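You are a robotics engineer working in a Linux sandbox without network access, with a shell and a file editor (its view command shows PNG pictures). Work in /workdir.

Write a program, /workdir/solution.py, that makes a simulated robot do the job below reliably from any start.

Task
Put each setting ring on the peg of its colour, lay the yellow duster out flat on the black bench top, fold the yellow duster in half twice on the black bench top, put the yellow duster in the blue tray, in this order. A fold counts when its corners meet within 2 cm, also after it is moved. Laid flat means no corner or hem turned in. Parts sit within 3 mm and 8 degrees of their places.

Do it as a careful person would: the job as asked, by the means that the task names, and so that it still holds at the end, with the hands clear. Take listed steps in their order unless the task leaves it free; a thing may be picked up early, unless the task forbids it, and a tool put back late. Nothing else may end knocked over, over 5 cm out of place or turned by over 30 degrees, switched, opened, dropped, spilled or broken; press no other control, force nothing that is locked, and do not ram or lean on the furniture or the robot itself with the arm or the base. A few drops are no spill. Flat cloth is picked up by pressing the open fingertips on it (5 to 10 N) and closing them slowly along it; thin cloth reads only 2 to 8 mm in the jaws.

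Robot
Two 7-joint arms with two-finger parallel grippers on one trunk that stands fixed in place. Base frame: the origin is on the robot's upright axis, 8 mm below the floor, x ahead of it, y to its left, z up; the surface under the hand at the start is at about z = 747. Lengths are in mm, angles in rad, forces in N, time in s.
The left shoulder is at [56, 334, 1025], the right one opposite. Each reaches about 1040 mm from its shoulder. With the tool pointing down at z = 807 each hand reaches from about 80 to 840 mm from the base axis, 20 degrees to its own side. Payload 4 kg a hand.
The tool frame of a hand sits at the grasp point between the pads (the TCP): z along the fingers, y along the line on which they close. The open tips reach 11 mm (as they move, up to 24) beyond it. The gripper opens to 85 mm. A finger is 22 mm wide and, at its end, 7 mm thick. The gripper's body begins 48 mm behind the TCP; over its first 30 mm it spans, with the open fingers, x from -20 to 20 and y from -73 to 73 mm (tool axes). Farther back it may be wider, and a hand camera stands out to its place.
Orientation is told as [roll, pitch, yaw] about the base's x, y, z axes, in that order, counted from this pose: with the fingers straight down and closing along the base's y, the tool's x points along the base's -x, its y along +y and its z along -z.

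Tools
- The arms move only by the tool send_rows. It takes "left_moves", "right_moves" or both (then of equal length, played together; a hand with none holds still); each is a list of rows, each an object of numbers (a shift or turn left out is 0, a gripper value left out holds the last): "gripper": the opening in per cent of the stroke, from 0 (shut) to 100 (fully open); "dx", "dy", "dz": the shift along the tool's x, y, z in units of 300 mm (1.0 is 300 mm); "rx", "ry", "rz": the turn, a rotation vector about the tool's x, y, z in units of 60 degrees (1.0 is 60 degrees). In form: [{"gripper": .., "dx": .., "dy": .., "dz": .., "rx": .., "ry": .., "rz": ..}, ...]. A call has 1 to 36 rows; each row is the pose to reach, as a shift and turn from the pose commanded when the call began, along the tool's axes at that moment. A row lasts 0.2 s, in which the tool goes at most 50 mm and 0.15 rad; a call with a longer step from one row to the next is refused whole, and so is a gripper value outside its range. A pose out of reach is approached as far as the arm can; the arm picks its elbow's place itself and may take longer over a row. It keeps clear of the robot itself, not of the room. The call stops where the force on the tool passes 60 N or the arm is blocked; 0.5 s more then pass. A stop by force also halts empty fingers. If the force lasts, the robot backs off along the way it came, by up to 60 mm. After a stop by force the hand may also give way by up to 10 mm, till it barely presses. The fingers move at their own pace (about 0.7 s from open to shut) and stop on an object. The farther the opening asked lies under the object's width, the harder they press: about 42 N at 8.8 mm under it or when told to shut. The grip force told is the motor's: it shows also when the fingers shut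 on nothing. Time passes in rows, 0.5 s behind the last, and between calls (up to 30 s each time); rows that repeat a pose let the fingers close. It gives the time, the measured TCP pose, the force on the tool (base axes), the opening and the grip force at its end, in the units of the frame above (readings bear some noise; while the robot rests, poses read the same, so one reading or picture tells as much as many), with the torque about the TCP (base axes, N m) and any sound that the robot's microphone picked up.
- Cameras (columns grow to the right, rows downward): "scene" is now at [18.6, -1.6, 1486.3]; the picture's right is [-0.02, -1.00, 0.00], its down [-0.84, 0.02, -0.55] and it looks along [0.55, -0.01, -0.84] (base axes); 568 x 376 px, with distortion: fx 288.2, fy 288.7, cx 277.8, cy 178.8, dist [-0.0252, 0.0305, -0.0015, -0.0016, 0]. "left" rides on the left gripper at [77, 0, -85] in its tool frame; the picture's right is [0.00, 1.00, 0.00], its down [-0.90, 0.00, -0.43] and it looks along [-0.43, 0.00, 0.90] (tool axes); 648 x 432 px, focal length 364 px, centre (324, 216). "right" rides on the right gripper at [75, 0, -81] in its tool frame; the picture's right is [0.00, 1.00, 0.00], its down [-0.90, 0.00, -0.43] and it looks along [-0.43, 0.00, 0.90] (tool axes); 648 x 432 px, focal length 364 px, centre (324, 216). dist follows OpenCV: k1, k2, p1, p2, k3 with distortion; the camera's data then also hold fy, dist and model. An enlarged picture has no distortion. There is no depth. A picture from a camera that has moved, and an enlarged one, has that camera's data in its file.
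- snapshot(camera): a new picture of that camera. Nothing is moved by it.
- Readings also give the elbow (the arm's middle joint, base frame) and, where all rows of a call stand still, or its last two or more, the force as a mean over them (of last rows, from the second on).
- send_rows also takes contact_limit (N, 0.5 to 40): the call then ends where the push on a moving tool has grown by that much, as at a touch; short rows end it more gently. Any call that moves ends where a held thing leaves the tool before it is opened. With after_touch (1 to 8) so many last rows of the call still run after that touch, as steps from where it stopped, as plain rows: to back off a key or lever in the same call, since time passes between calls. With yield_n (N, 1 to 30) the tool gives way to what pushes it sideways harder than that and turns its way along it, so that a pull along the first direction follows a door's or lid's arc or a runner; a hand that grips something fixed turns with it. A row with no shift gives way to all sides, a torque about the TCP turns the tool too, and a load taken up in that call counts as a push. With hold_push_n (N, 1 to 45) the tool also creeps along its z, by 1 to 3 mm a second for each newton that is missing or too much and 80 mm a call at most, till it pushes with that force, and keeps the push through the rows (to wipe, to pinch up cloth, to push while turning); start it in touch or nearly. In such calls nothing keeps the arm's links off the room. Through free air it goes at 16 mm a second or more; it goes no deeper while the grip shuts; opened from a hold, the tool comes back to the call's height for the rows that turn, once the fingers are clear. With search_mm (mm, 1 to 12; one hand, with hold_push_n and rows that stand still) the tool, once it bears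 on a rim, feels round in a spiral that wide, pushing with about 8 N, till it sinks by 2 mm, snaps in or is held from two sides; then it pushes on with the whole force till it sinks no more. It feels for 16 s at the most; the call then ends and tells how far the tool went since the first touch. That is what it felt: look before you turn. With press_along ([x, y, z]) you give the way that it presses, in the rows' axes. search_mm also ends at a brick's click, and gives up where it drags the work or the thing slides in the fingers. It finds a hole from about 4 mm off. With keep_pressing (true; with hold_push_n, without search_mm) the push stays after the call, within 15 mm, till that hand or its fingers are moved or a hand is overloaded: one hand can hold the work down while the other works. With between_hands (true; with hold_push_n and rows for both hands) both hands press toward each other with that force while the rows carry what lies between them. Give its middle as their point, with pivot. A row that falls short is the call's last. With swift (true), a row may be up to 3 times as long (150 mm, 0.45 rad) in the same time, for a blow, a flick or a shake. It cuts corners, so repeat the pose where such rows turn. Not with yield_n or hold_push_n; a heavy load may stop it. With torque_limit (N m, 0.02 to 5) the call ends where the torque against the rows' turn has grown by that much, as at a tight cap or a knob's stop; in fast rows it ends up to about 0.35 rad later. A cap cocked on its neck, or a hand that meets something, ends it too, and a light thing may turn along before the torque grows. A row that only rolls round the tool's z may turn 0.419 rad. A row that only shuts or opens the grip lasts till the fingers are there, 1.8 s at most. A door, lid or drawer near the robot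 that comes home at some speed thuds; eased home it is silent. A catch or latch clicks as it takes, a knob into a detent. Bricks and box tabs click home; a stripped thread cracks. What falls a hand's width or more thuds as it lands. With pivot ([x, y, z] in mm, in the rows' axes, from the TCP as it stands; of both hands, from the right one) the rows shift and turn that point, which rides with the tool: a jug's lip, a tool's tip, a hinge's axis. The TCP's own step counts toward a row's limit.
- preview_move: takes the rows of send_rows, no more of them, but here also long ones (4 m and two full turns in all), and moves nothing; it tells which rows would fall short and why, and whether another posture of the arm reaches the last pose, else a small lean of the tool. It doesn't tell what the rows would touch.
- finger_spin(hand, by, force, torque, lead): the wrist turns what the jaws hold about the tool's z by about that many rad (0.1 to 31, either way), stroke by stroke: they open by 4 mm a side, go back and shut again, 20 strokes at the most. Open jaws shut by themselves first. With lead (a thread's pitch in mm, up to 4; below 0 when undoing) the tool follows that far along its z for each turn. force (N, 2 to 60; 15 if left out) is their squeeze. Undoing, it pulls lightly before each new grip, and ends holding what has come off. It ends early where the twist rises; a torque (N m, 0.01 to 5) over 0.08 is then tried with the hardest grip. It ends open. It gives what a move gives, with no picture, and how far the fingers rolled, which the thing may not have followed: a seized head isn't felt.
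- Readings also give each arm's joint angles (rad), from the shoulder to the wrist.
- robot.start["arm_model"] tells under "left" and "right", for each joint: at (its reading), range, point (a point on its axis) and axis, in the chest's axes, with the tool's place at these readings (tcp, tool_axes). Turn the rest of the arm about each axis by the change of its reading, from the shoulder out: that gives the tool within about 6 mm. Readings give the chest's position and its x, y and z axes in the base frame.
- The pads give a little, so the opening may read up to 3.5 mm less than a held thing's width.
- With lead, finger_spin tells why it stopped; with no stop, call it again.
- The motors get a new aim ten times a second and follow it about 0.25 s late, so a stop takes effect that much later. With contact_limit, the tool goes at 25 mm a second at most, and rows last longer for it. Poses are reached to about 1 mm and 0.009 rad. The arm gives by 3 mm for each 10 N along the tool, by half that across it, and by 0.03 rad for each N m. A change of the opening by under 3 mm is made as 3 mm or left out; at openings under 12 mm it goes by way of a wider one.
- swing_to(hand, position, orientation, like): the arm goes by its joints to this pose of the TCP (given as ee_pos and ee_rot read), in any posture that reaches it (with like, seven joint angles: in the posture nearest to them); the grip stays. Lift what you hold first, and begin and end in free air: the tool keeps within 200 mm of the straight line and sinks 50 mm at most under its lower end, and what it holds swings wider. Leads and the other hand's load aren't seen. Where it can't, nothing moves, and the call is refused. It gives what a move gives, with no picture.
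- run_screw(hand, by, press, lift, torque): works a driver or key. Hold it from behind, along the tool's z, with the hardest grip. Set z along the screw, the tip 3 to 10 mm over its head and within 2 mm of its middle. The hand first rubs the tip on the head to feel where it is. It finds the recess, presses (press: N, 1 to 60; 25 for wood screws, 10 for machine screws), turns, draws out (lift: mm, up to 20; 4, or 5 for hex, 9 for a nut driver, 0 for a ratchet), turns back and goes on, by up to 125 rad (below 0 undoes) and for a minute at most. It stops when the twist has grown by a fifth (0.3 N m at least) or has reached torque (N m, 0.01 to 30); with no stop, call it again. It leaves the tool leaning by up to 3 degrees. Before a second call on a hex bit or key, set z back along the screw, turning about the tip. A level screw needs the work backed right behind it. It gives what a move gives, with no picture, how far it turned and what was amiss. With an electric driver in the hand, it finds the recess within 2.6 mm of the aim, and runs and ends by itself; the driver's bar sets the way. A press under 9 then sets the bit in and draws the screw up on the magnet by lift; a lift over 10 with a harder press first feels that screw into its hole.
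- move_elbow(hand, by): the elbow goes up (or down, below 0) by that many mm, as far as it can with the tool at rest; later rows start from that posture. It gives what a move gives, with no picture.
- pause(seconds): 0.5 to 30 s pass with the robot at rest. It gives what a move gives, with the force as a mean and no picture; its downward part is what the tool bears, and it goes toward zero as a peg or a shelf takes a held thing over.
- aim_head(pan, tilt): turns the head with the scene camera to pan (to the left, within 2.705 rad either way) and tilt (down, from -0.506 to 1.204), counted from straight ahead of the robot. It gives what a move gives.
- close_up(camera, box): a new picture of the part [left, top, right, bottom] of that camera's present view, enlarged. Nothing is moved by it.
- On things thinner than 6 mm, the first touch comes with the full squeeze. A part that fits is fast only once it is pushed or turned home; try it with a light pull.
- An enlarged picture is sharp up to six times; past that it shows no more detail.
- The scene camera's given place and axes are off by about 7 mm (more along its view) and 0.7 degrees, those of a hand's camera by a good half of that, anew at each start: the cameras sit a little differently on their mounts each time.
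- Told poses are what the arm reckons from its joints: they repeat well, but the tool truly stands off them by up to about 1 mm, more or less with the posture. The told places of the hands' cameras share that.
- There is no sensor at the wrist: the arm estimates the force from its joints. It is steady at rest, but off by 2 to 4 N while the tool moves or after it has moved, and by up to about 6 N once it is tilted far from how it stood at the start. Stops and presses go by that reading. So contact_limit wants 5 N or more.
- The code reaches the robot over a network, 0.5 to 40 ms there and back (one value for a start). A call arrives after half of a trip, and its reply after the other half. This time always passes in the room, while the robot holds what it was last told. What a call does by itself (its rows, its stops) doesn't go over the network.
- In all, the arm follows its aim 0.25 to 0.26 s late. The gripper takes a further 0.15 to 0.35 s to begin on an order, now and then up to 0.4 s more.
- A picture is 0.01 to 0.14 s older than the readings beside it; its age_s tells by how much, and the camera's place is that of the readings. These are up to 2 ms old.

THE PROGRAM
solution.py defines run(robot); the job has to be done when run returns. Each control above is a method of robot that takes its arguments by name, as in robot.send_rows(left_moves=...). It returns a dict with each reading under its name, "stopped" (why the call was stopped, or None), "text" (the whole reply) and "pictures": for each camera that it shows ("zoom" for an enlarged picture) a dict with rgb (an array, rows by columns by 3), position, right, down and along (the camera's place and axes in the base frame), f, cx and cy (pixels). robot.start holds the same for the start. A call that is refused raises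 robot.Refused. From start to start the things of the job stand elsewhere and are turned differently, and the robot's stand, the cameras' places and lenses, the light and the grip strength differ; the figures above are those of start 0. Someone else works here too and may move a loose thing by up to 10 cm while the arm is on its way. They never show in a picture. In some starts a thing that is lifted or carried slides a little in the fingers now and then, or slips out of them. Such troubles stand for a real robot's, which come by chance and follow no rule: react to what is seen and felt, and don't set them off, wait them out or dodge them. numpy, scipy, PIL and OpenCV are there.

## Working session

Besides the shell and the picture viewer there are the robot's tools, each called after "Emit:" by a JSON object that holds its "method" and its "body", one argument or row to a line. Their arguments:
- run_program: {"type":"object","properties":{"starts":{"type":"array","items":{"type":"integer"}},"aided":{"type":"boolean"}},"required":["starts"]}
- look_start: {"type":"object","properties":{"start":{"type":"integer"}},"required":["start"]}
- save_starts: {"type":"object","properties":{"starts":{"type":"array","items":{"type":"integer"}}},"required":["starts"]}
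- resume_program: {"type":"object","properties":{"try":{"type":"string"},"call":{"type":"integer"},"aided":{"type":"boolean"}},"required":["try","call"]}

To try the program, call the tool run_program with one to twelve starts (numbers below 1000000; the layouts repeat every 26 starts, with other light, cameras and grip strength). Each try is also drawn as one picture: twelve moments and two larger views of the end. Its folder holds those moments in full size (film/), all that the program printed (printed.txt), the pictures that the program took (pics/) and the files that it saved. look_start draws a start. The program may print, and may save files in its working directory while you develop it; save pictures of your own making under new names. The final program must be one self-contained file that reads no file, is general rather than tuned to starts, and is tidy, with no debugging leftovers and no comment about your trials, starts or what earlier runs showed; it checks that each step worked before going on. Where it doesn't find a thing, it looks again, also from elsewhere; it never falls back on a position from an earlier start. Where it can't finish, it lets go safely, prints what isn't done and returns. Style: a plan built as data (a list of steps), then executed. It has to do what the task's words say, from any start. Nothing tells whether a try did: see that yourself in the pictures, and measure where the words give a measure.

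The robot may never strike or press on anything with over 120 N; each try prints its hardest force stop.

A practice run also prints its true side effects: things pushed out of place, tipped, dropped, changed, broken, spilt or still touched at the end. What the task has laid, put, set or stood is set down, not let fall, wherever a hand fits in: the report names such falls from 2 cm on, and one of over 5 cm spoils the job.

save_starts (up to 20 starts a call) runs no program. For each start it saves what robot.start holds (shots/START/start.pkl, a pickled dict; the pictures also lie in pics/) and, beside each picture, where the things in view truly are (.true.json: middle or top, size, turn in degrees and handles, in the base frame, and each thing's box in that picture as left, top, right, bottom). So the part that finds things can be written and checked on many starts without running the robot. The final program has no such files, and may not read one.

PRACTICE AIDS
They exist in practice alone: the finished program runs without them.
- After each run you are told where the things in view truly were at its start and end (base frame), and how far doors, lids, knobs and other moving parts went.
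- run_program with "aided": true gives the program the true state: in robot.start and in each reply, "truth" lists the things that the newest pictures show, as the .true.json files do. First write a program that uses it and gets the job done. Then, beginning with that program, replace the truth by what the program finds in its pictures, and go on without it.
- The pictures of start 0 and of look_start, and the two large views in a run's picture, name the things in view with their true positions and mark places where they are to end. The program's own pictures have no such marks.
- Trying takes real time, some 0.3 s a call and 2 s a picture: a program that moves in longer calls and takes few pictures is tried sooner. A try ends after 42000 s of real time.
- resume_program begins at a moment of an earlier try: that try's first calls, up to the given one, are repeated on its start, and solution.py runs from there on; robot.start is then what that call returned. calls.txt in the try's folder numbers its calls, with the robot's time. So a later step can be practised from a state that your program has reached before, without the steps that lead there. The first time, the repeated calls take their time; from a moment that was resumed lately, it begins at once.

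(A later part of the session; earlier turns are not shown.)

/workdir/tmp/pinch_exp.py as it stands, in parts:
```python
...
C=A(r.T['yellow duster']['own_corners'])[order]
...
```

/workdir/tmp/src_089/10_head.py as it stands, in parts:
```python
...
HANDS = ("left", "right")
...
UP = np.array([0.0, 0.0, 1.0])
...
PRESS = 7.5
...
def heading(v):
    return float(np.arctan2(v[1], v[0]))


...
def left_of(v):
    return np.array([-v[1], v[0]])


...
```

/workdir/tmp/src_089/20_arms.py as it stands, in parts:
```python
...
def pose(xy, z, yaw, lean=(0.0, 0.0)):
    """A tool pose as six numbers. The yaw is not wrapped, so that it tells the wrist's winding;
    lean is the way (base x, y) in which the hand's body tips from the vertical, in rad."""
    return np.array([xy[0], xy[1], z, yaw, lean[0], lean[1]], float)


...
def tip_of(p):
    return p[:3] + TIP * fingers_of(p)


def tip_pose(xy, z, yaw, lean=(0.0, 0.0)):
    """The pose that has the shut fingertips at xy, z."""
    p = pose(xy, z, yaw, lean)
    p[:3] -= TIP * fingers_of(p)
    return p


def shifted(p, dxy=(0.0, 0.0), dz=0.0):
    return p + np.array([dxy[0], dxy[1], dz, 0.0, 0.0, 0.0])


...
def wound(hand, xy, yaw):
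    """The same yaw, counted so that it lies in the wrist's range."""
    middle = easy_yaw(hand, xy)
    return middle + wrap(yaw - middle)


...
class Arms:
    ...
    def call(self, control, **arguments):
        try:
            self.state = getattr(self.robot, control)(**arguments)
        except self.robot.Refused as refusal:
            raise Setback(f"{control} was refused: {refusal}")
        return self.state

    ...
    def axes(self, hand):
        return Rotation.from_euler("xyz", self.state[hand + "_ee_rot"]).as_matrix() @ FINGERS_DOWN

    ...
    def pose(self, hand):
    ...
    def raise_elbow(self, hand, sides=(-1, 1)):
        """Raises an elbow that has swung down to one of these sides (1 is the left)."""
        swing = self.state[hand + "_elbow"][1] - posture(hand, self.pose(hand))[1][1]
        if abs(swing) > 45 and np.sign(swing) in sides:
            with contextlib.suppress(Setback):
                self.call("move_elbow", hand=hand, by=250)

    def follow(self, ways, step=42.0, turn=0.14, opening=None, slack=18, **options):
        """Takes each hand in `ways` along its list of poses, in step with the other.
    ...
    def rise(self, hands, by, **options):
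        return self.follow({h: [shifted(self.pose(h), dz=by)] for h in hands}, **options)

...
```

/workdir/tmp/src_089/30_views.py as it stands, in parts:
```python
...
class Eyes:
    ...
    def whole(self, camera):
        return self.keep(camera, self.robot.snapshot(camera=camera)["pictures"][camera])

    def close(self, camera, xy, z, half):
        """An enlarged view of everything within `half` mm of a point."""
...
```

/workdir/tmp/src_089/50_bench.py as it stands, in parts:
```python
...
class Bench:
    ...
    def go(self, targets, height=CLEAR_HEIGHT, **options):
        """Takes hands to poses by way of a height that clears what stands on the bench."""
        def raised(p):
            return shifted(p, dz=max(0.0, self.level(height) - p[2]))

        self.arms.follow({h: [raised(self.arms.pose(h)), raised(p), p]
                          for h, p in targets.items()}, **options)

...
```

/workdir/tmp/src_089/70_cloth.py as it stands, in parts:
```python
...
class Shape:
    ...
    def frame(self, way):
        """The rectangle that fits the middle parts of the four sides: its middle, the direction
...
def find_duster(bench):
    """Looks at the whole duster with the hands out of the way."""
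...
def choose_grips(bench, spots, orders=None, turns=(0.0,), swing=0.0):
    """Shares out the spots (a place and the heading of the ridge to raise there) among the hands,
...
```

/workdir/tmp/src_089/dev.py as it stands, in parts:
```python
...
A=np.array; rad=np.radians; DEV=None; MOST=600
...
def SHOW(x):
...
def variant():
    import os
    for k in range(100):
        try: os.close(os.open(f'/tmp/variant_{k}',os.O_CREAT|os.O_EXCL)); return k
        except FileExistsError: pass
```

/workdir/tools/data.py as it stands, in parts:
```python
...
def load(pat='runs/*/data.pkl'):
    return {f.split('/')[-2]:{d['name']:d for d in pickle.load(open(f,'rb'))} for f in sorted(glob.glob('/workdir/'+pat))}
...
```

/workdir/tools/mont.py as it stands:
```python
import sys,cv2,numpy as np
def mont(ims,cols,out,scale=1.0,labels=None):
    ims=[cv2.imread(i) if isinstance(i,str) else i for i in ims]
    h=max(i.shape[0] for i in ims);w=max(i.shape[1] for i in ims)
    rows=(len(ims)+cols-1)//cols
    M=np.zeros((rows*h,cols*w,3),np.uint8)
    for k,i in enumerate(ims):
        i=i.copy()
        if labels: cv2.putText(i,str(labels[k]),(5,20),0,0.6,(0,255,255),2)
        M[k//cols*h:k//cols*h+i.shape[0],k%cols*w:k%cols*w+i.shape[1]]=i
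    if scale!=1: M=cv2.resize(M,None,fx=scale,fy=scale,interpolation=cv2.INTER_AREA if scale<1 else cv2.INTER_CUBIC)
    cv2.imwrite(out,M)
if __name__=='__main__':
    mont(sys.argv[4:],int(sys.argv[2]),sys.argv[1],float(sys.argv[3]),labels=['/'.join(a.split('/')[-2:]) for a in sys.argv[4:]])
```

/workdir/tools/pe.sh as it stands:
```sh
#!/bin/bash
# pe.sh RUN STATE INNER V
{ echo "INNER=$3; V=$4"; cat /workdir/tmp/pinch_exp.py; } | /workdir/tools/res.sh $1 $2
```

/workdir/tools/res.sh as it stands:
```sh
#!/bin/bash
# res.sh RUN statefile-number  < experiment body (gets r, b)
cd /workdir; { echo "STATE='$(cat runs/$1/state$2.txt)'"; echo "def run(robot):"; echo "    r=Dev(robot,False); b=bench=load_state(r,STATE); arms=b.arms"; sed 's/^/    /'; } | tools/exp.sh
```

Emit:
{"method": "resume_program", "body": {
  "try": "089_start86",
  "call": 237,
  "aided": true
}}

```text
start 86: the program ran to its end; ended at 434 s after 12 calls; force stops 0; side effects: gc cloth is still touched; picture: runs/103_start86/film.png
truly, at the start (base frame, mm): wooden peg stand middle [624.0, 130.0, 764.0], turned -124.0 degrees; white-banded setting ring middle [511.0, 290.0, 752.0], turned -84.0 degrees; blue-banded setting ring middle [461.0, 189.0, 752.0], turned 108.0 degrees; green-banded setting ring middle [716.0, 340.0, 752.0], turned -166.0 degrees; red-banded setting ring middle [413.0, 70.0, 752.0], turned -103.0 degrees; yellow duster middle [774.0, -171.0, 764.0], its own corners [[715.0, -105.0, 748.0], [644.0, -203.0, 746.0], [850.0, -207.0, 746.0], [871.0, -85.0, 746.0]], 28% lying open; black bench top top [651.0, -173.0, 745.0], turned -96.0 degrees; tray top [638.0, -469.0, 749.0], turned -127.0 degrees; blue tray middle [638.0, -469.0, 758.0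], turned -127.0 degrees
truly, at the end (base frame, mm): wooden peg stand middle [623.0, 130.0, 764.0], turned -124.0 degrees; white-banded setting ring middle [671.0, 200.0, 770.0], turned -57.0 degrees; blue-banded setting ring middle [642.0, 159.0, 770.0], turned -149.0 degrees; green-banded setting ring middle [612.0, 114.0, 770.0], turned -154.0 degrees; red-banded setting ring middle [578.0, 64.0, 770.0], turned -54.0 degrees; yellow duster middle [446.0, -130.0, 866.0], its own corners [[444.0, -41.0, 789.0], [439.0, -58.0, 773.0], [446.0, -49.0, 778.0], [459.0, -50.0, 784.0]], 6% lying open; black bench top top [651.0, -173.0, 745.0], turned -96.0 degrees; tray top [638.0, -469.0, 749.0], turned -127.0 degrees; blue tray middle [638.0, -469.0, 758.0], turned -127.0 degrees
RES (63, 7.5, -6, 31, 9) aim -5.3 moved [ 28.  24. -30. -31.] z 3.0 [5.2, 4.1] [4.3, 3.5] len [145. 159. 155. 149.] y [90. 73. 82. 80.]
```

Emit:
{"method": "resume_program", "body": {
  "try": "089_start86",
  "call": 237,
  "aided": true
}}

```text
start 86: the program ran to its end; ended at 435 s after 12 calls; force stops 0; side effects: gc cloth is still touched; picture: runs/104_start86/film.png
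truly, at the start (base frame, mm): wooden peg stand middle [624.0, 130.0, 764.0], turned -124.0 degrees; white-banded setting ring middle [511.0, 290.0, 752.0], turned -84.0 degrees; blue-banded setting ring middle [461.0, 189.0, 752.0], turned 108.0 degrees; green-banded setting ring middle [716.0, 340.0, 752.0], turned -166.0 degrees; red-banded setting ring middle [413.0, 70.0, 752.0], turned -103.0 degrees; yellow duster middle [774.0, -171.0, 764.0], its own corners [[715.0, -105.0, 748.0], [644.0, -203.0, 746.0], [850.0, -207.0, 746.0], [871.0, -85.0, 746.0]], 28% lying open; black bench top top [651.0, -173.0, 745.0], turned -96.0 degrees; tray top [638.0, -469.0, 749.0], turned -127.0 degrees; blue tray middle [638.0, -469.0, 758.0], turned -127.0 degrees
truly, at the end (base frame, mm): wooden peg stand middle [623.0, 130.0, 764.0], turned -124.0 degrees; white-banded setting ring middle [671.0, 200.0, 770.0], turned -57.0 degrees; blue-banded setting ring middle [642.0, 159.0, 770.0], turned -149.0 degrees; green-banded setting ring middle [612.0, 114.0, 770.0], turned -154.0 degrees; red-banded setting ring middle [578.0, 64.0, 770.0], turned -54.0 degrees; yellow duster middle [448.0, -131.0, 860.0], its own corners [[438.0, -46.0, 781.0], [440.0, -62.0, 766.0], [453.0, -49.0, 773.0], [473.0, -53.0, 777.0]], 7% lying open; black bench top top [651.0, -173.0, 745.0], turned -96.0 degrees; tray top [638.0, -469.0, 749.0], turned -127.0 degrees; blue tray middle [638.0, -469.0, 758.0], turned -127.0 degrees
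RES (63, 18, -6, 31, 9) aim -6.1 moved [ 31.  25. -42. -43.] z 2.6 [3.5, 3.5] [3.5, 3.5] len [143. 156. 150. 148.] y [86. 70. 83. 79.]
```

Emit:
{"method": "resume_program", "body": {
  "try": "089_start86",
  "call": 237,
  "aided": true
}}

```text
start 86: the program ran to its end; ended at 435 s after 12 calls; force stops 0; side effects: gc cloth is still touched; picture: runs/105_start86/film.png
truly, at the start (base frame, mm): wooden peg stand middle [624.0, 130.0, 764.0], turned -124.0 degrees; white-banded setting ring middle [511.0, 290.0, 752.0], turned -84.0 degrees; blue-banded setting ring middle [461.0, 189.0, 752.0], turned 108.0 degrees; green-banded setting ring middle [716.0, 340.0, 752.0], turned -166.0 degrees; red-banded setting ring middle [413.0, 70.0, 752.0], turned -103.0 degrees; yellow duster middle [774.0, -171.0, 764.0], its own corners [[715.0, -105.0, 748.0], [644.0, -203.0, 746.0], [850.0, -207.0, 746.0], [871.0, -85.0, 746.0]], 28% lying open; black bench top top [651.0, -173.0, 745.0], turned -96.0 degrees; tray top [638.0, -469.0, 749.0], turned -127.0 degrees; blue tray middle [638.0, -469.0, 758.0], turned -127.0 degrees
truly, at the end (base frame, mm): wooden peg stand middle [623.0, 130.0, 764.0], turned -124.0 degrees; white-banded setting ring middle [671.0, 200.0, 770.0], turned -57.0 degrees; blue-banded setting ring middle [642.0, 159.0, 770.0], turned -149.0 degrees; green-banded setting ring middle [612.0, 114.0, 770.0], turned -154.0 degrees; red-banded setting ring middle [578.0, 64.0, 770.0], turned -54.0 degrees; yellow duster middle [446.0, -128.0, 868.0], its own corners [[441.0, -41.0, 786.0], [443.0, -44.0, 785.0], [448.0, -43.0, 783.0], [460.0, -45.0, 788.0]], 5% lying open; black bench top top [651.0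, -173.0, 745.0], turned -96.0 degrees; tray top [638.0, -469.0, 749.0], turned -127.0 degrees; blue tray middle [638.0, -469.0, 758.0], turned -127.0 degrees
RES (75, 7.5, -6, 31, 9) aim -6.0 moved [ 31.  31. -34. -35.] z 2.8 [3.5, 5.2] [3.5, 4.9] len [148. 148. 150. 146.] y [90. 87. 88. 86.]
```

Emit:
{"method": "resume_program", "body": {
  "try": "089_start86",
  "call": 237,
  "aided": true
}}

```text
start 86: the program ran to its end; ended at 432 s after 12 calls; force stops 0; side effects: gc cloth is still touched; picture: runs/106_start86/film.png
truly, at the start (base frame, mm): wooden peg stand middle [624.0, 130.0, 764.0], turned -124.0 degrees; white-banded setting ring middle [511.0, 290.0, 752.0], turned -84.0 degrees; blue-banded setting ring middle [461.0, 189.0, 752.0], turned 108.0 degrees; green-banded setting ring middle [716.0, 340.0, 752.0], turned -166.0 degrees; red-banded setting ring middle [413.0, 70.0, 752.0], turned -103.0 degrees; yellow duster middle [774.0, -171.0, 764.0], its own corners [[715.0, -105.0, 748.0], [644.0, -203.0, 746.0], [850.0, -207.0, 746.0], [871.0, -85.0, 746.0]], 28% lying open; black bench top top [651.0, -173.0, 745.0], turned -96.0 degrees; tray top [638.0, -469.0, 749.0], turned -127.0 degrees; blue tray middle [638.0, -469.0, 758.0], turned -127.0 degrees
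truly, at the end (base frame, mm): wooden peg stand middle [623.0, 130.0, 764.0], turned -124.0 degrees; white-banded setting ring middle [671.0, 200.0, 770.0], turned -57.0 degrees; blue-banded setting ring middle [642.0, 159.0, 770.0], turned -149.0 degrees; green-banded setting ring middle [612.0, 114.0, 770.0], turned -154.0 degrees; red-banded setting ring middle [578.0, 64.0, 770.0], turned -54.0 degrees; yellow duster middle [440.0, -126.0, 857.0], its own corners [[436.0, -37.0, 792.0], [431.0, -43.0, 785.0], [438.0, -48.0, 753.0], [457.0, -43.0, 774.0]], 7% lying open; black bench top top [651.0, -173.0, 745.0], turned -96.0 degrees; tray top [638.0, -469.0, 749.0], turned -127.0 degrees; blue tray middle [638.0, -469.0, 758.0], turned -127.0 degrees
RES (51, 7.5, -6, 31, 9) aim -5.8 moved [ 25.  25. -12. -22.] z 2.7 [5.2, 10.4] [4.3, 9.9] len [144. 150. 180. 160.] y [94. 89. 83. 88.]
```

Emit:
{"method": "resume_program", "body": {
  "try": "089_start86",
  "call": 237,
  "aided": true
}}

```text
start 86: the program ran to its end; ended at 434 s after 12 calls; force stops 0; side effects: gc cloth is still touched; picture: runs/107_start86/film.png
truly, at the start (base frame, mm): wooden peg stand middle [624.0, 130.0, 764.0], turned -124.0 degrees; white-banded setting ring middle [511.0, 290.0, 752.0], turned -84.0 degrees; blue-banded setting ring middle [461.0, 189.0, 752.0], turned 108.0 degrees; green-banded setting ring middle [716.0, 340.0, 752.0], turned -166.0 degrees; red-banded setting ring middle [413.0, 70.0, 752.0], turned -103.0 degrees; yellow duster middle [774.0, -171.0, 764.0], its own corners [[715.0, -105.0, 748.0], [644.0, -203.0, 746.0], [850.0, -207.0, 746.0], [871.0, -85.0, 746.0]], 28% lying open; black bench top top [651.0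, -173.0, 745.0], turned -96.0 degrees; tray top [638.0, -469.0, 749.0], turned -127.0 degrees; blue tray middle [638.0, -469.0, 758.0], turned -127.0 degrees
truly, at the end (base frame, mm): wooden peg stand middle [623.0, 130.0, 764.0], turned -124.0 degrees; white-banded setting ring middle [671.0, 200.0, 770.0], turned -57.0 degrees; blue-banded setting ring middle [642.0, 159.0, 770.0], turned -149.0 degrees; green-banded setting ring middle [612.0, 114.0, 770.0], turned -154.0 degrees; red-banded setting ring middle [578.0, 64.0, 770.0], turned -54.0 degrees; yellow duster middle [447.0, -129.0, 875.0], its own corners [[449.0, -49.0, 798.0], [450.0, -53.0, 796.0], [454.0, -48.0, 778.0], [474.0, -39.0, 803.0]], 6% lying open; black bench top top [651.0, -173.0, 745.0], turned -96.0 degrees; tray top [638.0, -469.0, 749.0], turned -127.0 degrees; blue tray middle [638.0, -469.0, 758.0], turned -127.0 degrees
RES (83, 7.5, -6, 31, 9) aim -5.8 moved [ 41.  41. -37. -38.] z 3.3 [4.9, 3.5] [4.3, 3.2] len [133. 135. 153. 134.] y [82. 78. 83. 92.]
```

```bash
cd /workdir && tools/pe.sh 089_start86 237 "[1,2]" "[(75,7.5,5,31,9),(75,7.5,0,31,9),(75,7.5,-3.5,31,9),(71,7.5,-6,31,9),(71,7.5,5,31,9)]"
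```

```text
(no output)
```

Emit:
{"method": "resume_program", "body": {
  "try": "089_start86",
  "call": 237,
  "aided": true
}}

```text
start 86: the program ran to its end; ended at 433 s after 12 calls; force stops 0; side effects: gc cloth is still touched; picture: runs/108_start86/film.png
truly, at the start (base frame, mm): wooden peg stand middle [624.0, 130.0, 764.0], turned -124.0 degrees; white-banded setting ring middle [511.0, 290.0, 752.0], turned -84.0 degrees; blue-banded setting ring middle [461.0, 189.0, 752.0], turned 108.0 degrees; green-banded setting ring middle [716.0, 340.0, 752.0], turned -166.0 degrees; red-banded setting ring middle [413.0, 70.0, 752.0], turned -103.0 degrees; yellow duster middle [774.0, -171.0, 764.0], its own corners [[715.0, -105.0, 748.0], [644.0, -203.0, 746.0], [850.0, -207.0, 746.0], [871.0, -85.0, 746.0]], 28% lying open; black bench top top [651.0, -173.0, 745.0], turned -96.0 degrees; tray top [638.0, -469.0, 749.0], turned -127.0 degrees; blue tray middle [638.0, -469.0, 758.0], turned -127.0 degrees
truly, at the end (base frame, mm): wooden peg stand middle [623.0, 130.0, 764.0], turned -124.0 degrees; white-banded setting ring middle [671.0, 200.0, 770.0], turned -57.0 degrees; blue-banded setting ring middle [642.0, 159.0, 770.0], turned -149.0 degrees; green-banded setting ring middle [612.0, 114.0, 770.0], turned -154.0 degrees; red-banded setting ring middle [578.0, 64.0, 770.0], turned -54.0 degrees; yellow duster middle [458.0, -132.0, 876.0], its own corners [[452.0, -45.0, 786.0], [448.0, -52.0, 780.0], [462.0, -71.0, 781.0], [477.0, -60.0, 799.0]], 10% lying open; black bench top top [651.0, -173.0, 745.0], turned -96.0 degrees; tray top [638.0, -469.0, 749.0], turned -127.0 degrees; blue tray middle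 [638.0, -469.0, 758.0], turned -127.0 degrees
RES (75, 7.5, 5, 31, 9) aim 4.6 moved [ 33.  33. -33. -34.] z 2.9 [8.4, 6.4] [8.4, 5.2] len [147. 152. 150. 134.] y [86. 79. 60. 70.]
```

Emit:
{"method": "resume_program", "body": {
  "try": "089_start86",
  "call": 237,
  "aided": true
}}

```text
start 86: the program ran to its end; ended at 434 s after 12 calls; force stops 0; side effects: gc cloth is still touched; picture: runs/109_start86/film.png
truly, at the start (base frame, mm): wooden peg stand middle [624.0, 130.0, 764.0], turned -124.0 degrees; white-banded setting ring middle [511.0, 290.0, 752.0], turned -84.0 degrees; blue-banded setting ring middle [461.0, 189.0, 752.0], turned 108.0 degrees; green-banded setting ring middle [716.0, 340.0, 752.0], turned -166.0 degrees; red-banded setting ring middle [413.0, 70.0, 752.0], turned -103.0 degrees; yellow duster middle [774.0, -171.0, 764.0], its own corners [[715.0, -105.0, 748.0], [644.0, -203.0, 746.0], [850.0, -207.0, 746.0], [871.0, -85.0, 746.0]], 28% lying open; black bench top top [651.0, -173.0, 745.0], turned -96.0 degrees; tray top [638.0, -469.0, 749.0], turned -127.0 degrees; blue tray middle [638.0, -469.0, 758.0], turned -127.0 degrees
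truly, at the end (base frame, mm): wooden peg stand middle [623.0, 130.0, 764.0], turned -124.0 degrees; white-banded setting ring middle [671.0, 200.0, 770.0], turned -57.0 degrees; blue-banded setting ring middle [642.0, 159.0, 770.0], turned -149.0 degrees; green-banded setting ring middle [612.0, 114.0, 770.0], turned -154.0 degrees; red-banded setting ring middle [578.0, 64.0, 770.0], turned -54.0 degrees; yellow duster middle [450.0, -132.0, 866.0], its own corners [[440.0, -47.0, 786.0], [440.0, -52.0, 784.0], [448.0, -61.0, 767.0], [463.0, -51.0, 785.0]], 8% lying open; black bench top top [651.0, -173.0, 745.0], turned -96.0 degrees; tray top [638.0, -469.0, 749.0], turned -127.0 degrees; blue tray middle [638.0, -469.0, 758.0], turned -127.0 degrees
RES (75, 7.5, 0, 31, 9) aim 0.4 moved [ 33.  33. -26. -37.] z 2.8 [4.3, 4.9] [4.3, 4.3] len [147. 148. 164. 147.] y [84. 79. 70. 80.]
```

Emit:
{"method": "resume_program", "body": {
  "try": "089_start86",
  "call": 237,
  "aided": true
}}

```text
start 86: the program ran to its end; ended at 433 s after 12 calls; force stops 0; side effects: gc cloth is still touched; picture: runs/110_start86/film.png
truly, at the start (base frame, mm): wooden peg stand middle [624.0, 130.0, 764.0], turned -124.0 degrees; white-banded setting ring middle [511.0, 290.0, 752.0], turned -84.0 degrees; blue-banded setting ring middle [461.0, 189.0, 752.0], turned 108.0 degrees; green-banded setting ring middle [716.0, 340.0, 752.0], turned -166.0 degrees; red-banded setting ring middle [413.0, 70.0, 752.0], turned -103.0 degrees; yellow duster middle [774.0, -171.0, 764.0], its own corners [[715.0, -105.0, 748.0], [644.0, -203.0, 746.0], [850.0, -207.0, 746.0], [871.0, -85.0, 746.0]], 28% lying open; black bench top top [651.0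, -173.0, 745.0], turned -96.0 degrees; tray top [638.0, -469.0, 749.0], turned -127.0 degrees; blue tray middle [638.0, -469.0, 758.0], turned -127.0 degrees
truly, at the end (base frame, mm): wooden peg stand middle [623.0, 130.0, 764.0], turned -124.0 degrees; white-banded setting ring middle [671.0, 200.0, 770.0], turned -57.0 degrees; blue-banded setting ring middle [642.0, 159.0, 770.0], turned -149.0 degrees; green-banded setting ring middle [612.0, 114.0, 770.0], turned -154.0 degrees; red-banded setting ring middle [578.0, 64.0, 770.0], turned -54.0 degrees; yellow duster middle [448.0, -128.0, 868.0], its own corners [[446.0, -41.0, 787.0], [447.0, -45.0, 786.0], [452.0, -45.0, 782.0], [468.0, -47.0, 790.0]], 6% lying open; black bench top top [651.0, -173.0, 745.0], turned -96.0 degrees; tray top [638.0, -469.0, 749.0], turned -127.0 degrees; blue tray middle [638.0, -469.0, 758.0], turned -127.0 degrees
RES (75, 7.5, -3.5, 31, 9) aim -3.7 moved [ 32.  33. -33. -34.] z 2.6 [4.3, 4.1] [4.3, 4.1] len [147. 147. 151. 145.] y [89. 85. 85. 83.]
```

Emit:
{"method": "resume_program", "body": {
  "try": "089_start86",
  "call": 237,
  "aided": true
}}

```text
start 86: the program ran to its end; ended at 433 s after 12 calls; force stops 0; side effects: gc cloth is still touched; picture: runs/111_start86/film.png
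truly, at the start (base frame, mm): wooden peg stand middle [624.0, 130.0, 764.0], turned -124.0 degrees; white-banded setting ring middle [511.0, 290.0, 752.0], turned -84.0 degrees; blue-banded setting ring middle [461.0, 189.0, 752.0], turned 108.0 degrees; green-banded setting ring middle [716.0, 340.0, 752.0], turned -166.0 degrees; red-banded setting ring middle [413.0, 70.0, 752.0], turned -103.0 degrees; yellow duster middle [774.0, -171.0, 764.0], its own corners [[715.0, -105.0, 748.0], [644.0, -203.0, 746.0], [850.0, -207.0, 746.0], [871.0, -85.0, 746.0]], 28% lying open; black bench top top [651.0, -173.0, 745.0], turned -96.0 degrees; tray top [638.0, -469.0, 749.0], turned -127.0 degrees; blue tray middle [638.0, -469.0, 758.0], turned -127.0 degrees
truly, at the end (base frame, mm): wooden peg stand middle [623.0, 130.0, 764.0], turned -124.0 degrees; white-banded setting ring middle [671.0, 200.0, 770.0], turned -57.0 degrees; blue-banded setting ring middle [642.0, 159.0, 770.0], turned -149.0 degrees; green-banded setting ring middle [612.0, 114.0, 770.0], turned -154.0 degrees; red-banded setting ring middle [578.0, 64.0, 770.0], turned -54.0 degrees; yellow duster middle [446.0, -125.0, 867.0], its own corners [[440.0, -36.0, 788.0], [440.0, -41.0, 785.0], [446.0, -39.0, 783.0], [462.0, -43.0, 788.0]], 5% lying open; black bench top top [651.0, -173.0, 745.0], turned -96.0 degrees; tray top [638.0, -469.0, 749.0], turned -127.0 degrees; blue tray middle [638.0, -469.0, 758.0], turned -127.0 degrees
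RES (71, 7.5, -6, 31, 9) aim -5.5 moved [ 31.  31. -33. -35.] z 2.8 [3.5, 7.5] [3.5, 3.5] len [148. 149. 152. 147.] y [95. 90. 92. 88.]
```

Emit:
{"method": "resume_program", "body": {
  "try": "089_start86",
  "call": 237,
  "aided": true
}}

```text
start 86: the program ran to its end; ended at 433 s after 12 calls; force stops 0; side effects: gc cloth is still touched; picture: runs/112_start86/film.png
truly, at the start (base frame, mm): wooden peg stand middle [624.0, 130.0, 764.0], turned -124.0 degrees; white-banded setting ring middle [511.0, 290.0, 752.0], turned -84.0 degrees; blue-banded setting ring middle [461.0, 189.0, 752.0], turned 108.0 degrees; green-banded setting ring middle [716.0, 340.0, 752.0], turned -166.0 degrees; red-banded setting ring middle [413.0, 70.0, 752.0], turned -103.0 degrees; yellow duster middle [774.0, -171.0, 764.0], its own corners [[715.0, -105.0, 748.0], [644.0, -203.0, 746.0], [850.0, -207.0, 746.0], [871.0, -85.0, 746.0]], 28% lying open; black bench top top [651.0, -173.0, 745.0], turned -96.0 degrees; tray top [638.0, -469.0, 749.0], turned -127.0 degrees; blue tray middle [638.0, -469.0, 758.0], turned -127.0 degrees
truly, at the end (base frame, mm): wooden peg stand middle [623.0, 130.0, 764.0], turned -124.0 degrees; white-banded setting ring middle [671.0, 200.0, 770.0], turned -57.0 degrees; blue-banded setting ring middle [642.0, 159.0, 770.0], turned -149.0 degrees; green-banded setting ring middle [612.0, 114.0, 770.0], turned -154.0 degrees; red-banded setting ring middle [578.0, 64.0, 770.0], turned -54.0 degrees; yellow duster middle [456.0, -129.0, 872.0], its own corners [[454.0, -27.0, 803.0], [440.0, -53.0, 773.0], [465.0, -61.0, 781.0], [472.0, -53.0, 798.0]], 7% lying open; black bench top top [651.0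, -173.0, 745.0], turned -96.0 degrees; tray top [638.0, -469.0, 749.0], turned -127.0 degrees; blue tray middle [638.0, -469.0, 758.0], turned -127.0 degrees
RES (71, 7.5, 5, 31, 9) aim 5.8 moved [ 41.  32. -29. -34.] z 3.1 [4.1, 3.5] [4.1, 3.5] len [135. 160. 151. 135.] y [104.  79.  70.  78.]
```

```bash
cd /workdir && export PYTHONPATH=$PYTHONPATH:tools; cat > tools/f1.py <<'X'
# F1: aim relative to the true middle line, and the offsets of top from bottom corners afterwards (toward crease, along crease(+x))
import re,glob,sys,numpy as np,pickle
unit=lambda v:v/np.linalg.norm(v); left=lambda v:np.array([-v[1],v[0]]); tw=lambda a:np.array([np.cos(a),np.sin(a)])
fmt=lambda D:' '.join('%3d,%3d'%tuple(np.round(d)) for d in D)
for run in sorted(sum([glob.glob(f'/workdir/runs/{p}_*') for p in sys.argv[1:]],[])):
    S={s['n']:s for s in pickle.load(open(run+'/shapes.pkl','rb'))}
    for part in open(run+'/log.txt').read().split(' STEP '):
        T=re.findall(r'#(\d+) TRUE \S+ \[.*?\] (.*)',part); w=re.findall(r'pinch (.*)',part); rw=re.findall(r'runway \[(.*?)\] (\S+)',part)
        CC=[np.array(S[int(t[0])]['truth']['own_corners'],float) for t in T]
        if part.startswith('fold the duster in half\n') and rw and len(CC)>1:
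            f=re.findall(r'frame \[.*?\] \[(.*?)\]',part)[-1]; a=unit(np.array(f.split(),float)); C=CC[-2][:,:2]; bottom=(C-C.mean(0))@a>0; lf=(C-C.mean(0))@left(a)>0
            o=[np.flatnonzero((lf==x)&(bottom==y))[0] for x,y in((0,0),(0,1),(1,0),(1,1))]
            tips=[np.array(t.split(),float) for t in re.findall(r"', \[(.*?)\], \[",re.findall(r'grips (.*)',part)[-1])]
            m0,m1=C[o[:2]].mean(0),C[o[2:]].mean(0); n=-left(unit(m1-m0)); aims=[(t-m0)@n for t in sorted(tips,key=lambda t:t@left(a))]
            b=tw(np.radians(float(rw[-1][1]))); D=CC[-1][o,:2]@np.array([b,left(b)]).T
            print(f"{run[14:17]}/{run.split('start')[1]:>3} #{T[-1][0]} take {np.degrees(np.arctan2(a[1],a[0])):4.0f} at {C.mean(0).round()} laid {float(rw[-1][1]):4.0f} at {np.array(rw[-1][0].split(),float).round()} aims {np.round(aims,1)} w{w[-1]:11} off {fmt([D[0]-D[1],D[2]-D[3]])}")
X
python3 tools/f1.py 074 078 089
```

```text
Traceback (most recent call last):
  File "/workdir/tools/f1.py", line 13, in <module>
    tips=[np.array(t.split(),float) for t in re.findall(r"', \[(.*?)\], \[",re.findall(r'grips (.*)',part)[-1])]
          ~~~~~~~~^^^^^^^^^^^^^^^^^
ValueError: could not convert string to float: '402.5,'
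```

```bash
cd /workdir && export PYTHONPATH=$PYTHONPATH:tools; sed -i 's/np.array(t.split(),float) for t in/np.array(t.split(","),float) for t in/' tools/f1.py; python3 tools/f1.py 074 078 089
```

```text
074/ 27 #158 take   -2 at [402. 300.] laid  -84 at [455. 162.] aims [-3.3 -3.8] w[2.0, 2.3]  off  -8,  0  -3,  1
074/ 52 #180 take  -86 at [416.  92.] laid  -90 at [424. -18.] aims [-1.5 -3. ] w[2.2, 1.9]  off  -5,  3  -3, -3
074/ 53 #243 take   -1 at [408. 304.] laid  -90 at [472. 192.] aims [-1.4 -2.7] w[1.9, 2.2]  off  -7, -5  -3, -2
074/ 54 #165 take  -85 at [449.  57.] laid  -79 at [477.  -6.] aims [-0.3 -1.5] w[2.3, 2.0]  off  -5, -3  -8, -3
074/ 56 #203 take  -84 at [454.  42.] laid  -79 at [494.   3.] aims [-0.6 -2.9] w[2.4, 2.0]  off -13,  8  -4,  2
074/ 57 #152 take  -88 at [448. -17.] laid  -84 at [455. -28.] aims [-0.9 -2.6] w[2.5, 2.5]  off  -7,  7  -5,  0
074/ 58 #168 take  -91 at [399. -27.] laid  -84 at [447. -66.] aims [-6.7 -4.5] w[2.5, 3.6]  off   1,  8   0, 51
074/ 60 #205 take  -95 at [ 397. -153.] laid  -90 at [ 448. -208.] aims [-4.8 -4. ] w[2.3, 2.3]  off  -6,  6  -4,  1
074/ 60 #412 take  -97 at [ 399. -154.] laid  -90 at [ 440. -197.] aims [-4.6 -4.8] w[7.0, 3.1]  off   1,-26 -14,-35
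074/ 60 #615 take  -96 at [ 400. -155.] laid  -90 at [ 448. -207.] aims [-4.9 -6.9] w[2.0, 2.3]  off  -3, -1  -2, -4
074/ 63 #271 take  -96 at [446. -32.] laid  -90 at [456. -68.] aims [-1.2 -4.1] w[2.1, 2.3]  off  -7,  2  -2, -3
074/ 67 #1092 take  -73 at [ 480. -102.] laid  -84 at [ 519. -198.] aims [-9.5 -0.4] w[2.3, 2.0]  off -18, 14 -19, 18
078/ 55 #182 take  -92 at [423.  58.] laid  -90 at [440.  -8.] aims [-4.8 -5.4] w[2.0, 2.0]  off -15, 12  -1,  0
078/ 59 #216 take  -91 at [445. -50.] laid  -90 at [448. -68.] aims [-3.7 -0.9] w[5.7, 2.1]  off -342, 12 -346,  9
078/ 59 #305 take  -91 at [442. -52.] laid  -90 at [448. -68.] aims [-1.4 -2.9] w[5.7, 2.1]  off -18, 22  30,  9
078/ 59 #439 take  -92 at [446. -52.] laid  -84 at [463. -88.] aims [-0.3 -3.5] w[3.1, 2.9]  off  -2, -1  -3, -5
078/ 61 #238 take  -87 at [436.  72.] laid  -90 at [416. -18.] aims [-2.7 -0.8] w[2.4, 2.0]  off -10, 14  -4,  8
078/ 62 #202 take  -94 at [437.  -1.] laid  -90 at [464. -58.] aims [-1.4 -3.8] w[2.4, 1.9]  off  -7,  0  -1, -1
078/ 64 #168 take  -87 at [435.  51.] laid  -90 at [432. -18.] aims [-4.1 -4.2] w[2.2, 3.0]  off -16, 12  -5,  3
078/ 65 #388 take   -5 at [443. 357.] laid  -90 at [456. 212.] aims [-1.5  1.5] w[2.0, 2.0]  off  -8,  8 -17, 19
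078/ 66 #187 take  -86 at [439.  73.] laid  -90 at [448. -18.] aims [-5.9 -3.5] w[2.1, 2.1]  off -15, 12  -3,  5
078/ 66 #378 take  -87 at [435.  68.] laid  -90 at [440. -38.] aims [-0.1 -8.1] w[2.8, 2.4]  off  -6, -3   2,-18
078/ 66 #560 take  -89 at [446.  68.] laid  -90 at [440. -18.] aims [-3.7 -1.2] w[2.1, 2.1]  off -13,-28  -9, 40
078/ 67 #212 take   -4 at [480. 346.] laid  -90 at [ 504. -189.] aims [-1.2  1.3] w[2.3, 2.3]  off  -8,  9 -16, 24
078/ 84 #237 take  -92 at [397. -33.] laid  -90 at [432. -68.] aims [-3.8 -6.1] w[2.8, 2.4]  off  -4, -4  -4, -6
089/105 #199 take   -3 at [405. 298.] laid  -61 at [489. 120.] aims [-7.1 -6.3] w[2.3, 2.3]  off   0,  6  -3,  3
089/ 78 #183 take  -86 at [411.  90.] laid  -90 at [424. -18.] aims [-4.2 -4.5] w[2.8, 2.0]  off -10, 10  -2,  2
089/ 80 #327 take  -85 at [442.  64.] laid  -84 at [463. -18.] aims [-4.1 -1. ] w[2.4, 2.4]  off  -3,  5 -14, 14
089/ 82 #294 take  -83 at [467.  61.] laid  -79 at [486.  -7.] aims [-5.  -5.3] w[2.0, 2.9]  off  -7, 14   9, 27
089/ 82 #513 take  -84 at [466.  60.] laid  -73 at [500.  15.] aims [-2.2 -4.9] w[2.3, 2.3]  off  -5, -4  -1, -6
089/ 83 #177 take  -88 at [443. -22.] laid  -84 at [455. -27.] aims [-6.9 -5.8] w[2.7, 2.3]  off  -2,  4  -2, -1
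089/ 86 #237 take  -95 at [ 396. -154.] laid  -90 at [ 448. -208.] aims [-5.3 -6.9] w[2.3, 2.3]  off  -4, -2  -2, -4
089/ 86 #510 take  -92 at [ 405. -146.] laid  -90 at [ 448. -207.] aims [-4.8 -6.8] w[2.3, 2.3]  off  -1, -2   0, -6
089/ 89 #177 take -101 at [460. -20.] laid  -90 at [464. -78.] aims [-6.9 -6.3] w[2.5, 2.5]  off  -2,  9  -2,  3
089/ 91 #204 take   -4 at [443. 360.] laid  -90 at [ 408. -128.] aims [-5.2 -4.7] w[2.4, 2.4]  off  -5,  3 -34,  8
089/ 92 #196 take  -85 at [433.  70.] laid  -84 at [447. -17.] aims [-5.9 -5.1] w[2.4, 2.7]  off  -3,  9  -5,  0
089/ 93 #323 take   -5 at [480. 346.] laid  -90 at [ 512. -189.] aims [-4.5 -2.1] w[2.4, 2.7]  off -14, 14  -5,  6
089/ 93 #513 take   -7 at [476. 342.] laid  -90 at [ 512. -188.] aims [-5.1 -6.3] w[2.4, 2.4]  off   4, -5 -11, -8
```

```bash
cd /workdir && cat > tmp/pinch_exp.py <<'X'
k=variant(); o=dict(span=63,rspan=63,rise=None,lean=0,off=0,inset=31,turn=0,press=PRESS); o.update(V[k]); globals().update(o)
shape=find_duster(b); C0=A(r.T['yellow duster']['own_corners'])
middle, ahead, _, width = shape.frame(0); L=left_of(ahead)
far=(C0[:,:2]-middle)@ahead>0; inner=np.isin(range(4),INNER)
order=[np.flatnonzero((far==x)&(inner==y))[0] for x,y in((0,0),(0,1),(1,1),(1,0))]
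true_mid=C0[order[1:3],:2].mean(0)
middle = middle + ((true_mid-middle)@ahead+off) * ahead
xy=middle + (width/2-inset)*L
grips = choose_grips(b, [(middle + (width/2-31)*L, heading(L)),(middle - (width/2-31)*L, heading(L))])
grips['left']=tip_pose(xy,b.z+11*np.sin(lean),wound('left',xy,heading(L if lean else -L)+turn),lean*L)
spans={'left':span,'right':rspan}
def moved():
    b.eyes.whole('scene'); return ((r.C-C0[:,:2])@ahead)[order].round()
def rows(g,shares,**k): arms.call('send_rows',**{h+'_moves':[{'gripper':100*s*spans[h]/85} for s in shares] for h in g},**k)
def pinch(g):
    arms.follow({h: [shifted(p, dz=30), shifted(p, dz=2)] for h, p in g.items()}, step=5, contact_limit=9)
    ex={'press_along':(arms.axes('left').T@-UP).tolist()} if lean and 'left' in g else {}
    rows(g,[1,1,1],hold_push_n=press,**ex); aim=(tip_of(arms.pose('left'))[:2]-true_mid)@ahead
    rows(g,[*np.linspace(1,0.25,int(max(spans[h] for h in g)/10)),0,0,0],hold_push_n=press,**ex); return aim
b.go({h: shifted(p, dz=60) for h, p in grips.items()}); rows(grips,[1])
for hand in grips: arms.raise_elbow(hand)
if rise is None: aim=pinch(grips)
else:
    pinch({'right':grips['right']})
    if rise: arms.rise(['right'],rise,step=15)
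    aim=pinch({'left':grips['left']})
m=moved(); w=[arms.width(h) for h in HANDS]
SHOW(b.eyes.close('scene',middle,b.z+20,130))
arms.rise(HANDS,175,step=30); arms.call('pause',seconds=0.5)
SHOW(b.eyes.close('left',tip_of(arms.pose('left'))[:2]+[0,15],tip_of(arms.pose('left'))[2],55))
C=A(r.T['yellow duster']['own_corners'])[order]
ln=np.linalg.norm(C-tip_of(arms.pose('left')),axis=1); y=(C[:,:2]-middle)@L
print('RES',V[k],'aim',round(aim,1),'moved',m,w,[arms.width(h) for h in HANDS],'len',ln.round(),'y',y.round())
X
tools/pe.sh 089_start86 237 "[1,2]" "[dict(span=85,rise=45,off=-6),dict(span=80,rise=0,lean=1.0,inset=40,off=-6)]"
```

```text
UNDEFINED off in run
UNDEFINED inset in run
UNDEFINED lean in run
UNDEFINED lean in run
UNDEFINED turn in run
UNDEFINED lean in run
UNDEFINED span in run
UNDEFINED rspan in run
UNDEFINED rise in run
UNDEFINED rise in run
UNDEFINED rise in run
UNDEFINED lean in pinch
UNDEFINED press in pinch
UNDEFINED press in pinch
```

Emit:
{"method": "resume_program", "body": {
  "try": "089_start86",
  "call": 237,
  "aided": true
}}

```text
start 86: the program ran to its end; ended at 446 s after 19 calls; force stops 0; side effects: gc cloth is still touched; picture: runs/113_start86/film.png
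truly, at the start (base frame, mm): wooden peg stand middle [624.0, 130.0, 764.0], turned -124.0 degrees; white-banded setting ring middle [511.0, 290.0, 752.0], turned -84.0 degrees; blue-banded setting ring middle [461.0, 189.0, 752.0], turned 108.0 degrees; green-banded setting ring middle [716.0, 340.0, 752.0], turned -166.0 degrees; red-banded setting ring middle [413.0, 70.0, 752.0], turned -103.0 degrees; yellow duster middle [774.0, -171.0, 764.0], its own corners [[715.0, -105.0, 748.0], [644.0, -203.0, 746.0], [850.0, -207.0, 746.0], [871.0, -85.0, 746.0]], 28% lying open; black bench top top [651.0, -173.0, 745.0], turned -96.0 degrees; tray top [638.0, -469.0, 749.0], turned -127.0 degrees; blue tray middle [638.0, -469.0, 758.0], turned -127.0 degrees
truly, at the end (base frame, mm): wooden peg stand middle [623.0, 130.0, 764.0], turned -124.0 degrees; white-banded setting ring middle [671.0, 200.0, 770.0], turned -57.0 degrees; blue-banded setting ring middle [642.0, 159.0, 770.0], turned -149.0 degrees; green-banded setting ring middle [612.0, 114.0, 770.0], turned -154.0 degrees; red-banded setting ring middle [578.0, 64.0, 770.0], turned -54.0 degrees; yellow duster middle [448.0, -145.0, 893.0], its own corners [[437.0, -65.0, 802.0], [436.0, -73.0, 800.0], [444.0, -92.0, 787.0], [460.0, -82.0, 803.0]], 7% lying open; black bench top top [651.0, -173.0, 745.0], turned -96.0 degrees; tray top [638.0, -469.0, 749.0], turned -127.0 degrees; blue tray middle [638.0, -469.0, 758.0], turned -127.0 degrees
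RES {'span': 85, 'rise': 45, 'off': -6} aim -5.6 moved [ 60.  60. -55. -63.] [4.1, 3.5] [4.1, 3.5] len [116. 118. 132. 116.] y [66. 58. 39. 49.]
```

Emit:
{"method": "resume_program", "body": {
  "try": "089_start86",
  "call": 237,
  "aided": true
}}

```text
start 86: the program ran to its end; ended at 448 s after 20 calls; force stops 0; side effects: gc cloth is still touched; picture: runs/114_start86/film.png
truly, at the start (base frame, mm): wooden peg stand middle [624.0, 130.0, 764.0], turned -124.0 degrees; white-banded setting ring middle [511.0, 290.0, 752.0], turned -84.0 degrees; blue-banded setting ring middle [461.0, 189.0, 752.0], turned 108.0 degrees; green-banded setting ring middle [716.0, 340.0, 752.0], turned -166.0 degrees; red-banded setting ring middle [413.0, 70.0, 752.0], turned -103.0 degrees; yellow duster middle [774.0, -171.0, 764.0], its own corners [[715.0, -105.0, 748.0], [644.0, -203.0, 746.0], [850.0, -207.0, 746.0], [871.0, -85.0, 746.0]], 28% lying open; black bench top top [651.0, -173.0, 745.0], turned -96.0 degrees; tray top [638.0, -469.0, 749.0], turned -127.0 degrees; blue tray middle [638.0, -469.0, 758.0], turned -127.0 degrees
truly, at the end (base frame, mm): wooden peg stand middle [623.0, 130.0, 764.0], turned -124.0 degrees; green-banded setting ring middle [612.0, 114.0, 770.0], turned -154.0 degrees; red-banded setting ring middle [578.0, 64.0, 770.0], turned -54.0 degrees; yellow duster middle [444.0, -131.0, 865.0], its own corners [[438.0, -35.0, 799.0], [438.0, -44.0, 796.0], [445.0, -52.0, 771.0], [487.0, -48.0, 807.0]], 8% lying open; black bench top top [651.0, -173.0, 745.0], turned -96.0 degrees; tray top [638.0, -469.0, 749.0], turned -127.0 degrees; blue tray middle [638.0, -469.0, 758.0], turned -127.0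 degrees
RES {'span': 80, 'rise': 0, 'lean': 1.0, 'inset': 40, 'off': -6} aim -5.9 moved [ 45.  44. -36. -61.] [4.1, 6.7] [4.1, 3.5] len [143. 144. 166. 139.] y [96. 87. 79. 82.]
```

```bash
cd /workdir && cat > tools/ws.py <<'X'
import glob,cv2,sys
from mont import mont
f=sorted(sum([glob.glob(f'/workdir/runs/{p}_*/w*.png') for p in sys.argv[2:]],[]))
mont([cv2.resize(cv2.imread(x),(480,320),interpolation=cv2.INTER_AREA) for x in f],int(sys.argv[1]),'/workdir/tmp/a.png',1,[x[14:17]+x[-9:-4] for x in f])
X
PYTHONPATH=$PYTHONPATH:tools python3 tools/ws.py 2 113 114
```

```text
(no output)
```

View /workdir/tmp/a.png

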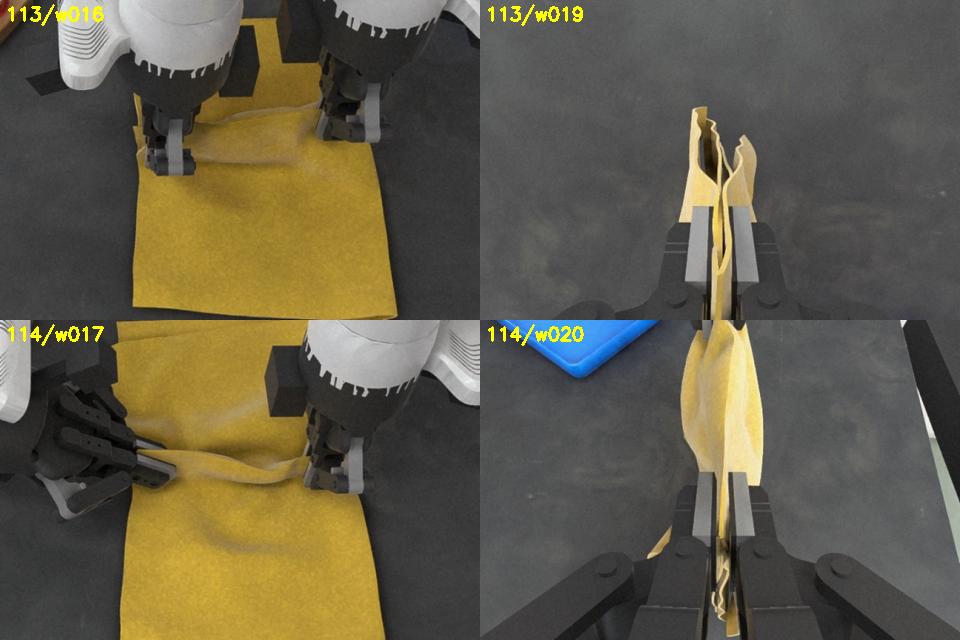

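```bash
cd /workdir && cat tools/data.py tools/corners.py | cut -c1-220; grep -l "fold the duster in half again" runs/*/log.txt | cut -d/ -f2 | tr '\n' ' '
```

```text
import pickle,glob,sys,numpy as np,cv2
sys.path.insert(0,'/workdir/tools')
from mont import mont
def load(pat='runs/*/data.pkl'):
    return {f.split('/')[-2]:{d['name']:d for d in pickle.load(open(f,'rb'))} for f in sorted(glob.glob('/workdir/'+pat))}
def bgr(d): return np.ascontiguousarray(d['pic']['rgb'][:,:,::-1])
def lib():
    g={}
    exec(compile(''.join(open(f).read() for f in sorted(glob.glob('/workdir/src/[0-8]*.py'))),'lib','exec'),g); return g
import sys,pickle,numpy as np,cv2
rows=[]
for a in sys.argv[1:]:
    run,n=a.split(':'); S=[s for s in pickle.load(open(f'/workdir/runs/{run}/shapes.pkl','rb')) if s['n']==int(n)][0]; r=[]
    for i,c in enumerate(S['truth']['own_corners']):
        u=S['lens']@(S['axes'].T@(np.array(c)-S['place'])); u=u[:2]/u[2]
        im=cv2.resize(cv2.getRectSubPix(S['rgb'],(56,56),(float(u[0]),float(u[1])))[:,:,::-1],None,fx=3.4,fy=3.4,interpolation=cv2.INTER_CUBIC)
        cv2.circle(im,(95,95),2,(0,0,255),-1); cv2.putText(im,f"{a[9:]} c{i} z{c[2]-S['z']+2:.0f}",(2,12),0,0.4,(255,255,255),1); r.append(im)
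    rows.append(np.hstack(r))
if len(rows)%2: rows.append(rows[0]*0)
cv2.imwrite('/workdir/tmp/a.png',np.vstack([np.hstack(rows[i:i+2]) for i in range(0,len(rows),2)]))
041_start26 041_start31 041_start35 041_start4 041_start8 044_start26 050_start27 050_start28 050_start32 050_start33 050_start34 050_start39 050_start41 065_start28 065_start29 065_start30 065_start32 065_start34 065_start39 073_start29 073_start33 073_start35 073_start36 073_start38 073_start39 073_start40 074_start27 074_start52 074_start53 074_start54 074_start56 074_start57 074_start58 074_start60 074_start63 074_start67 078_start55 078_start59 078_start61 078_start62 078_start64 078_start65 078_start66 078_start84 089_start105 089_start78 089_start80 089_start82 089_start83 089_start86 089_start89 089_start91 089_start92 089_start93 
```

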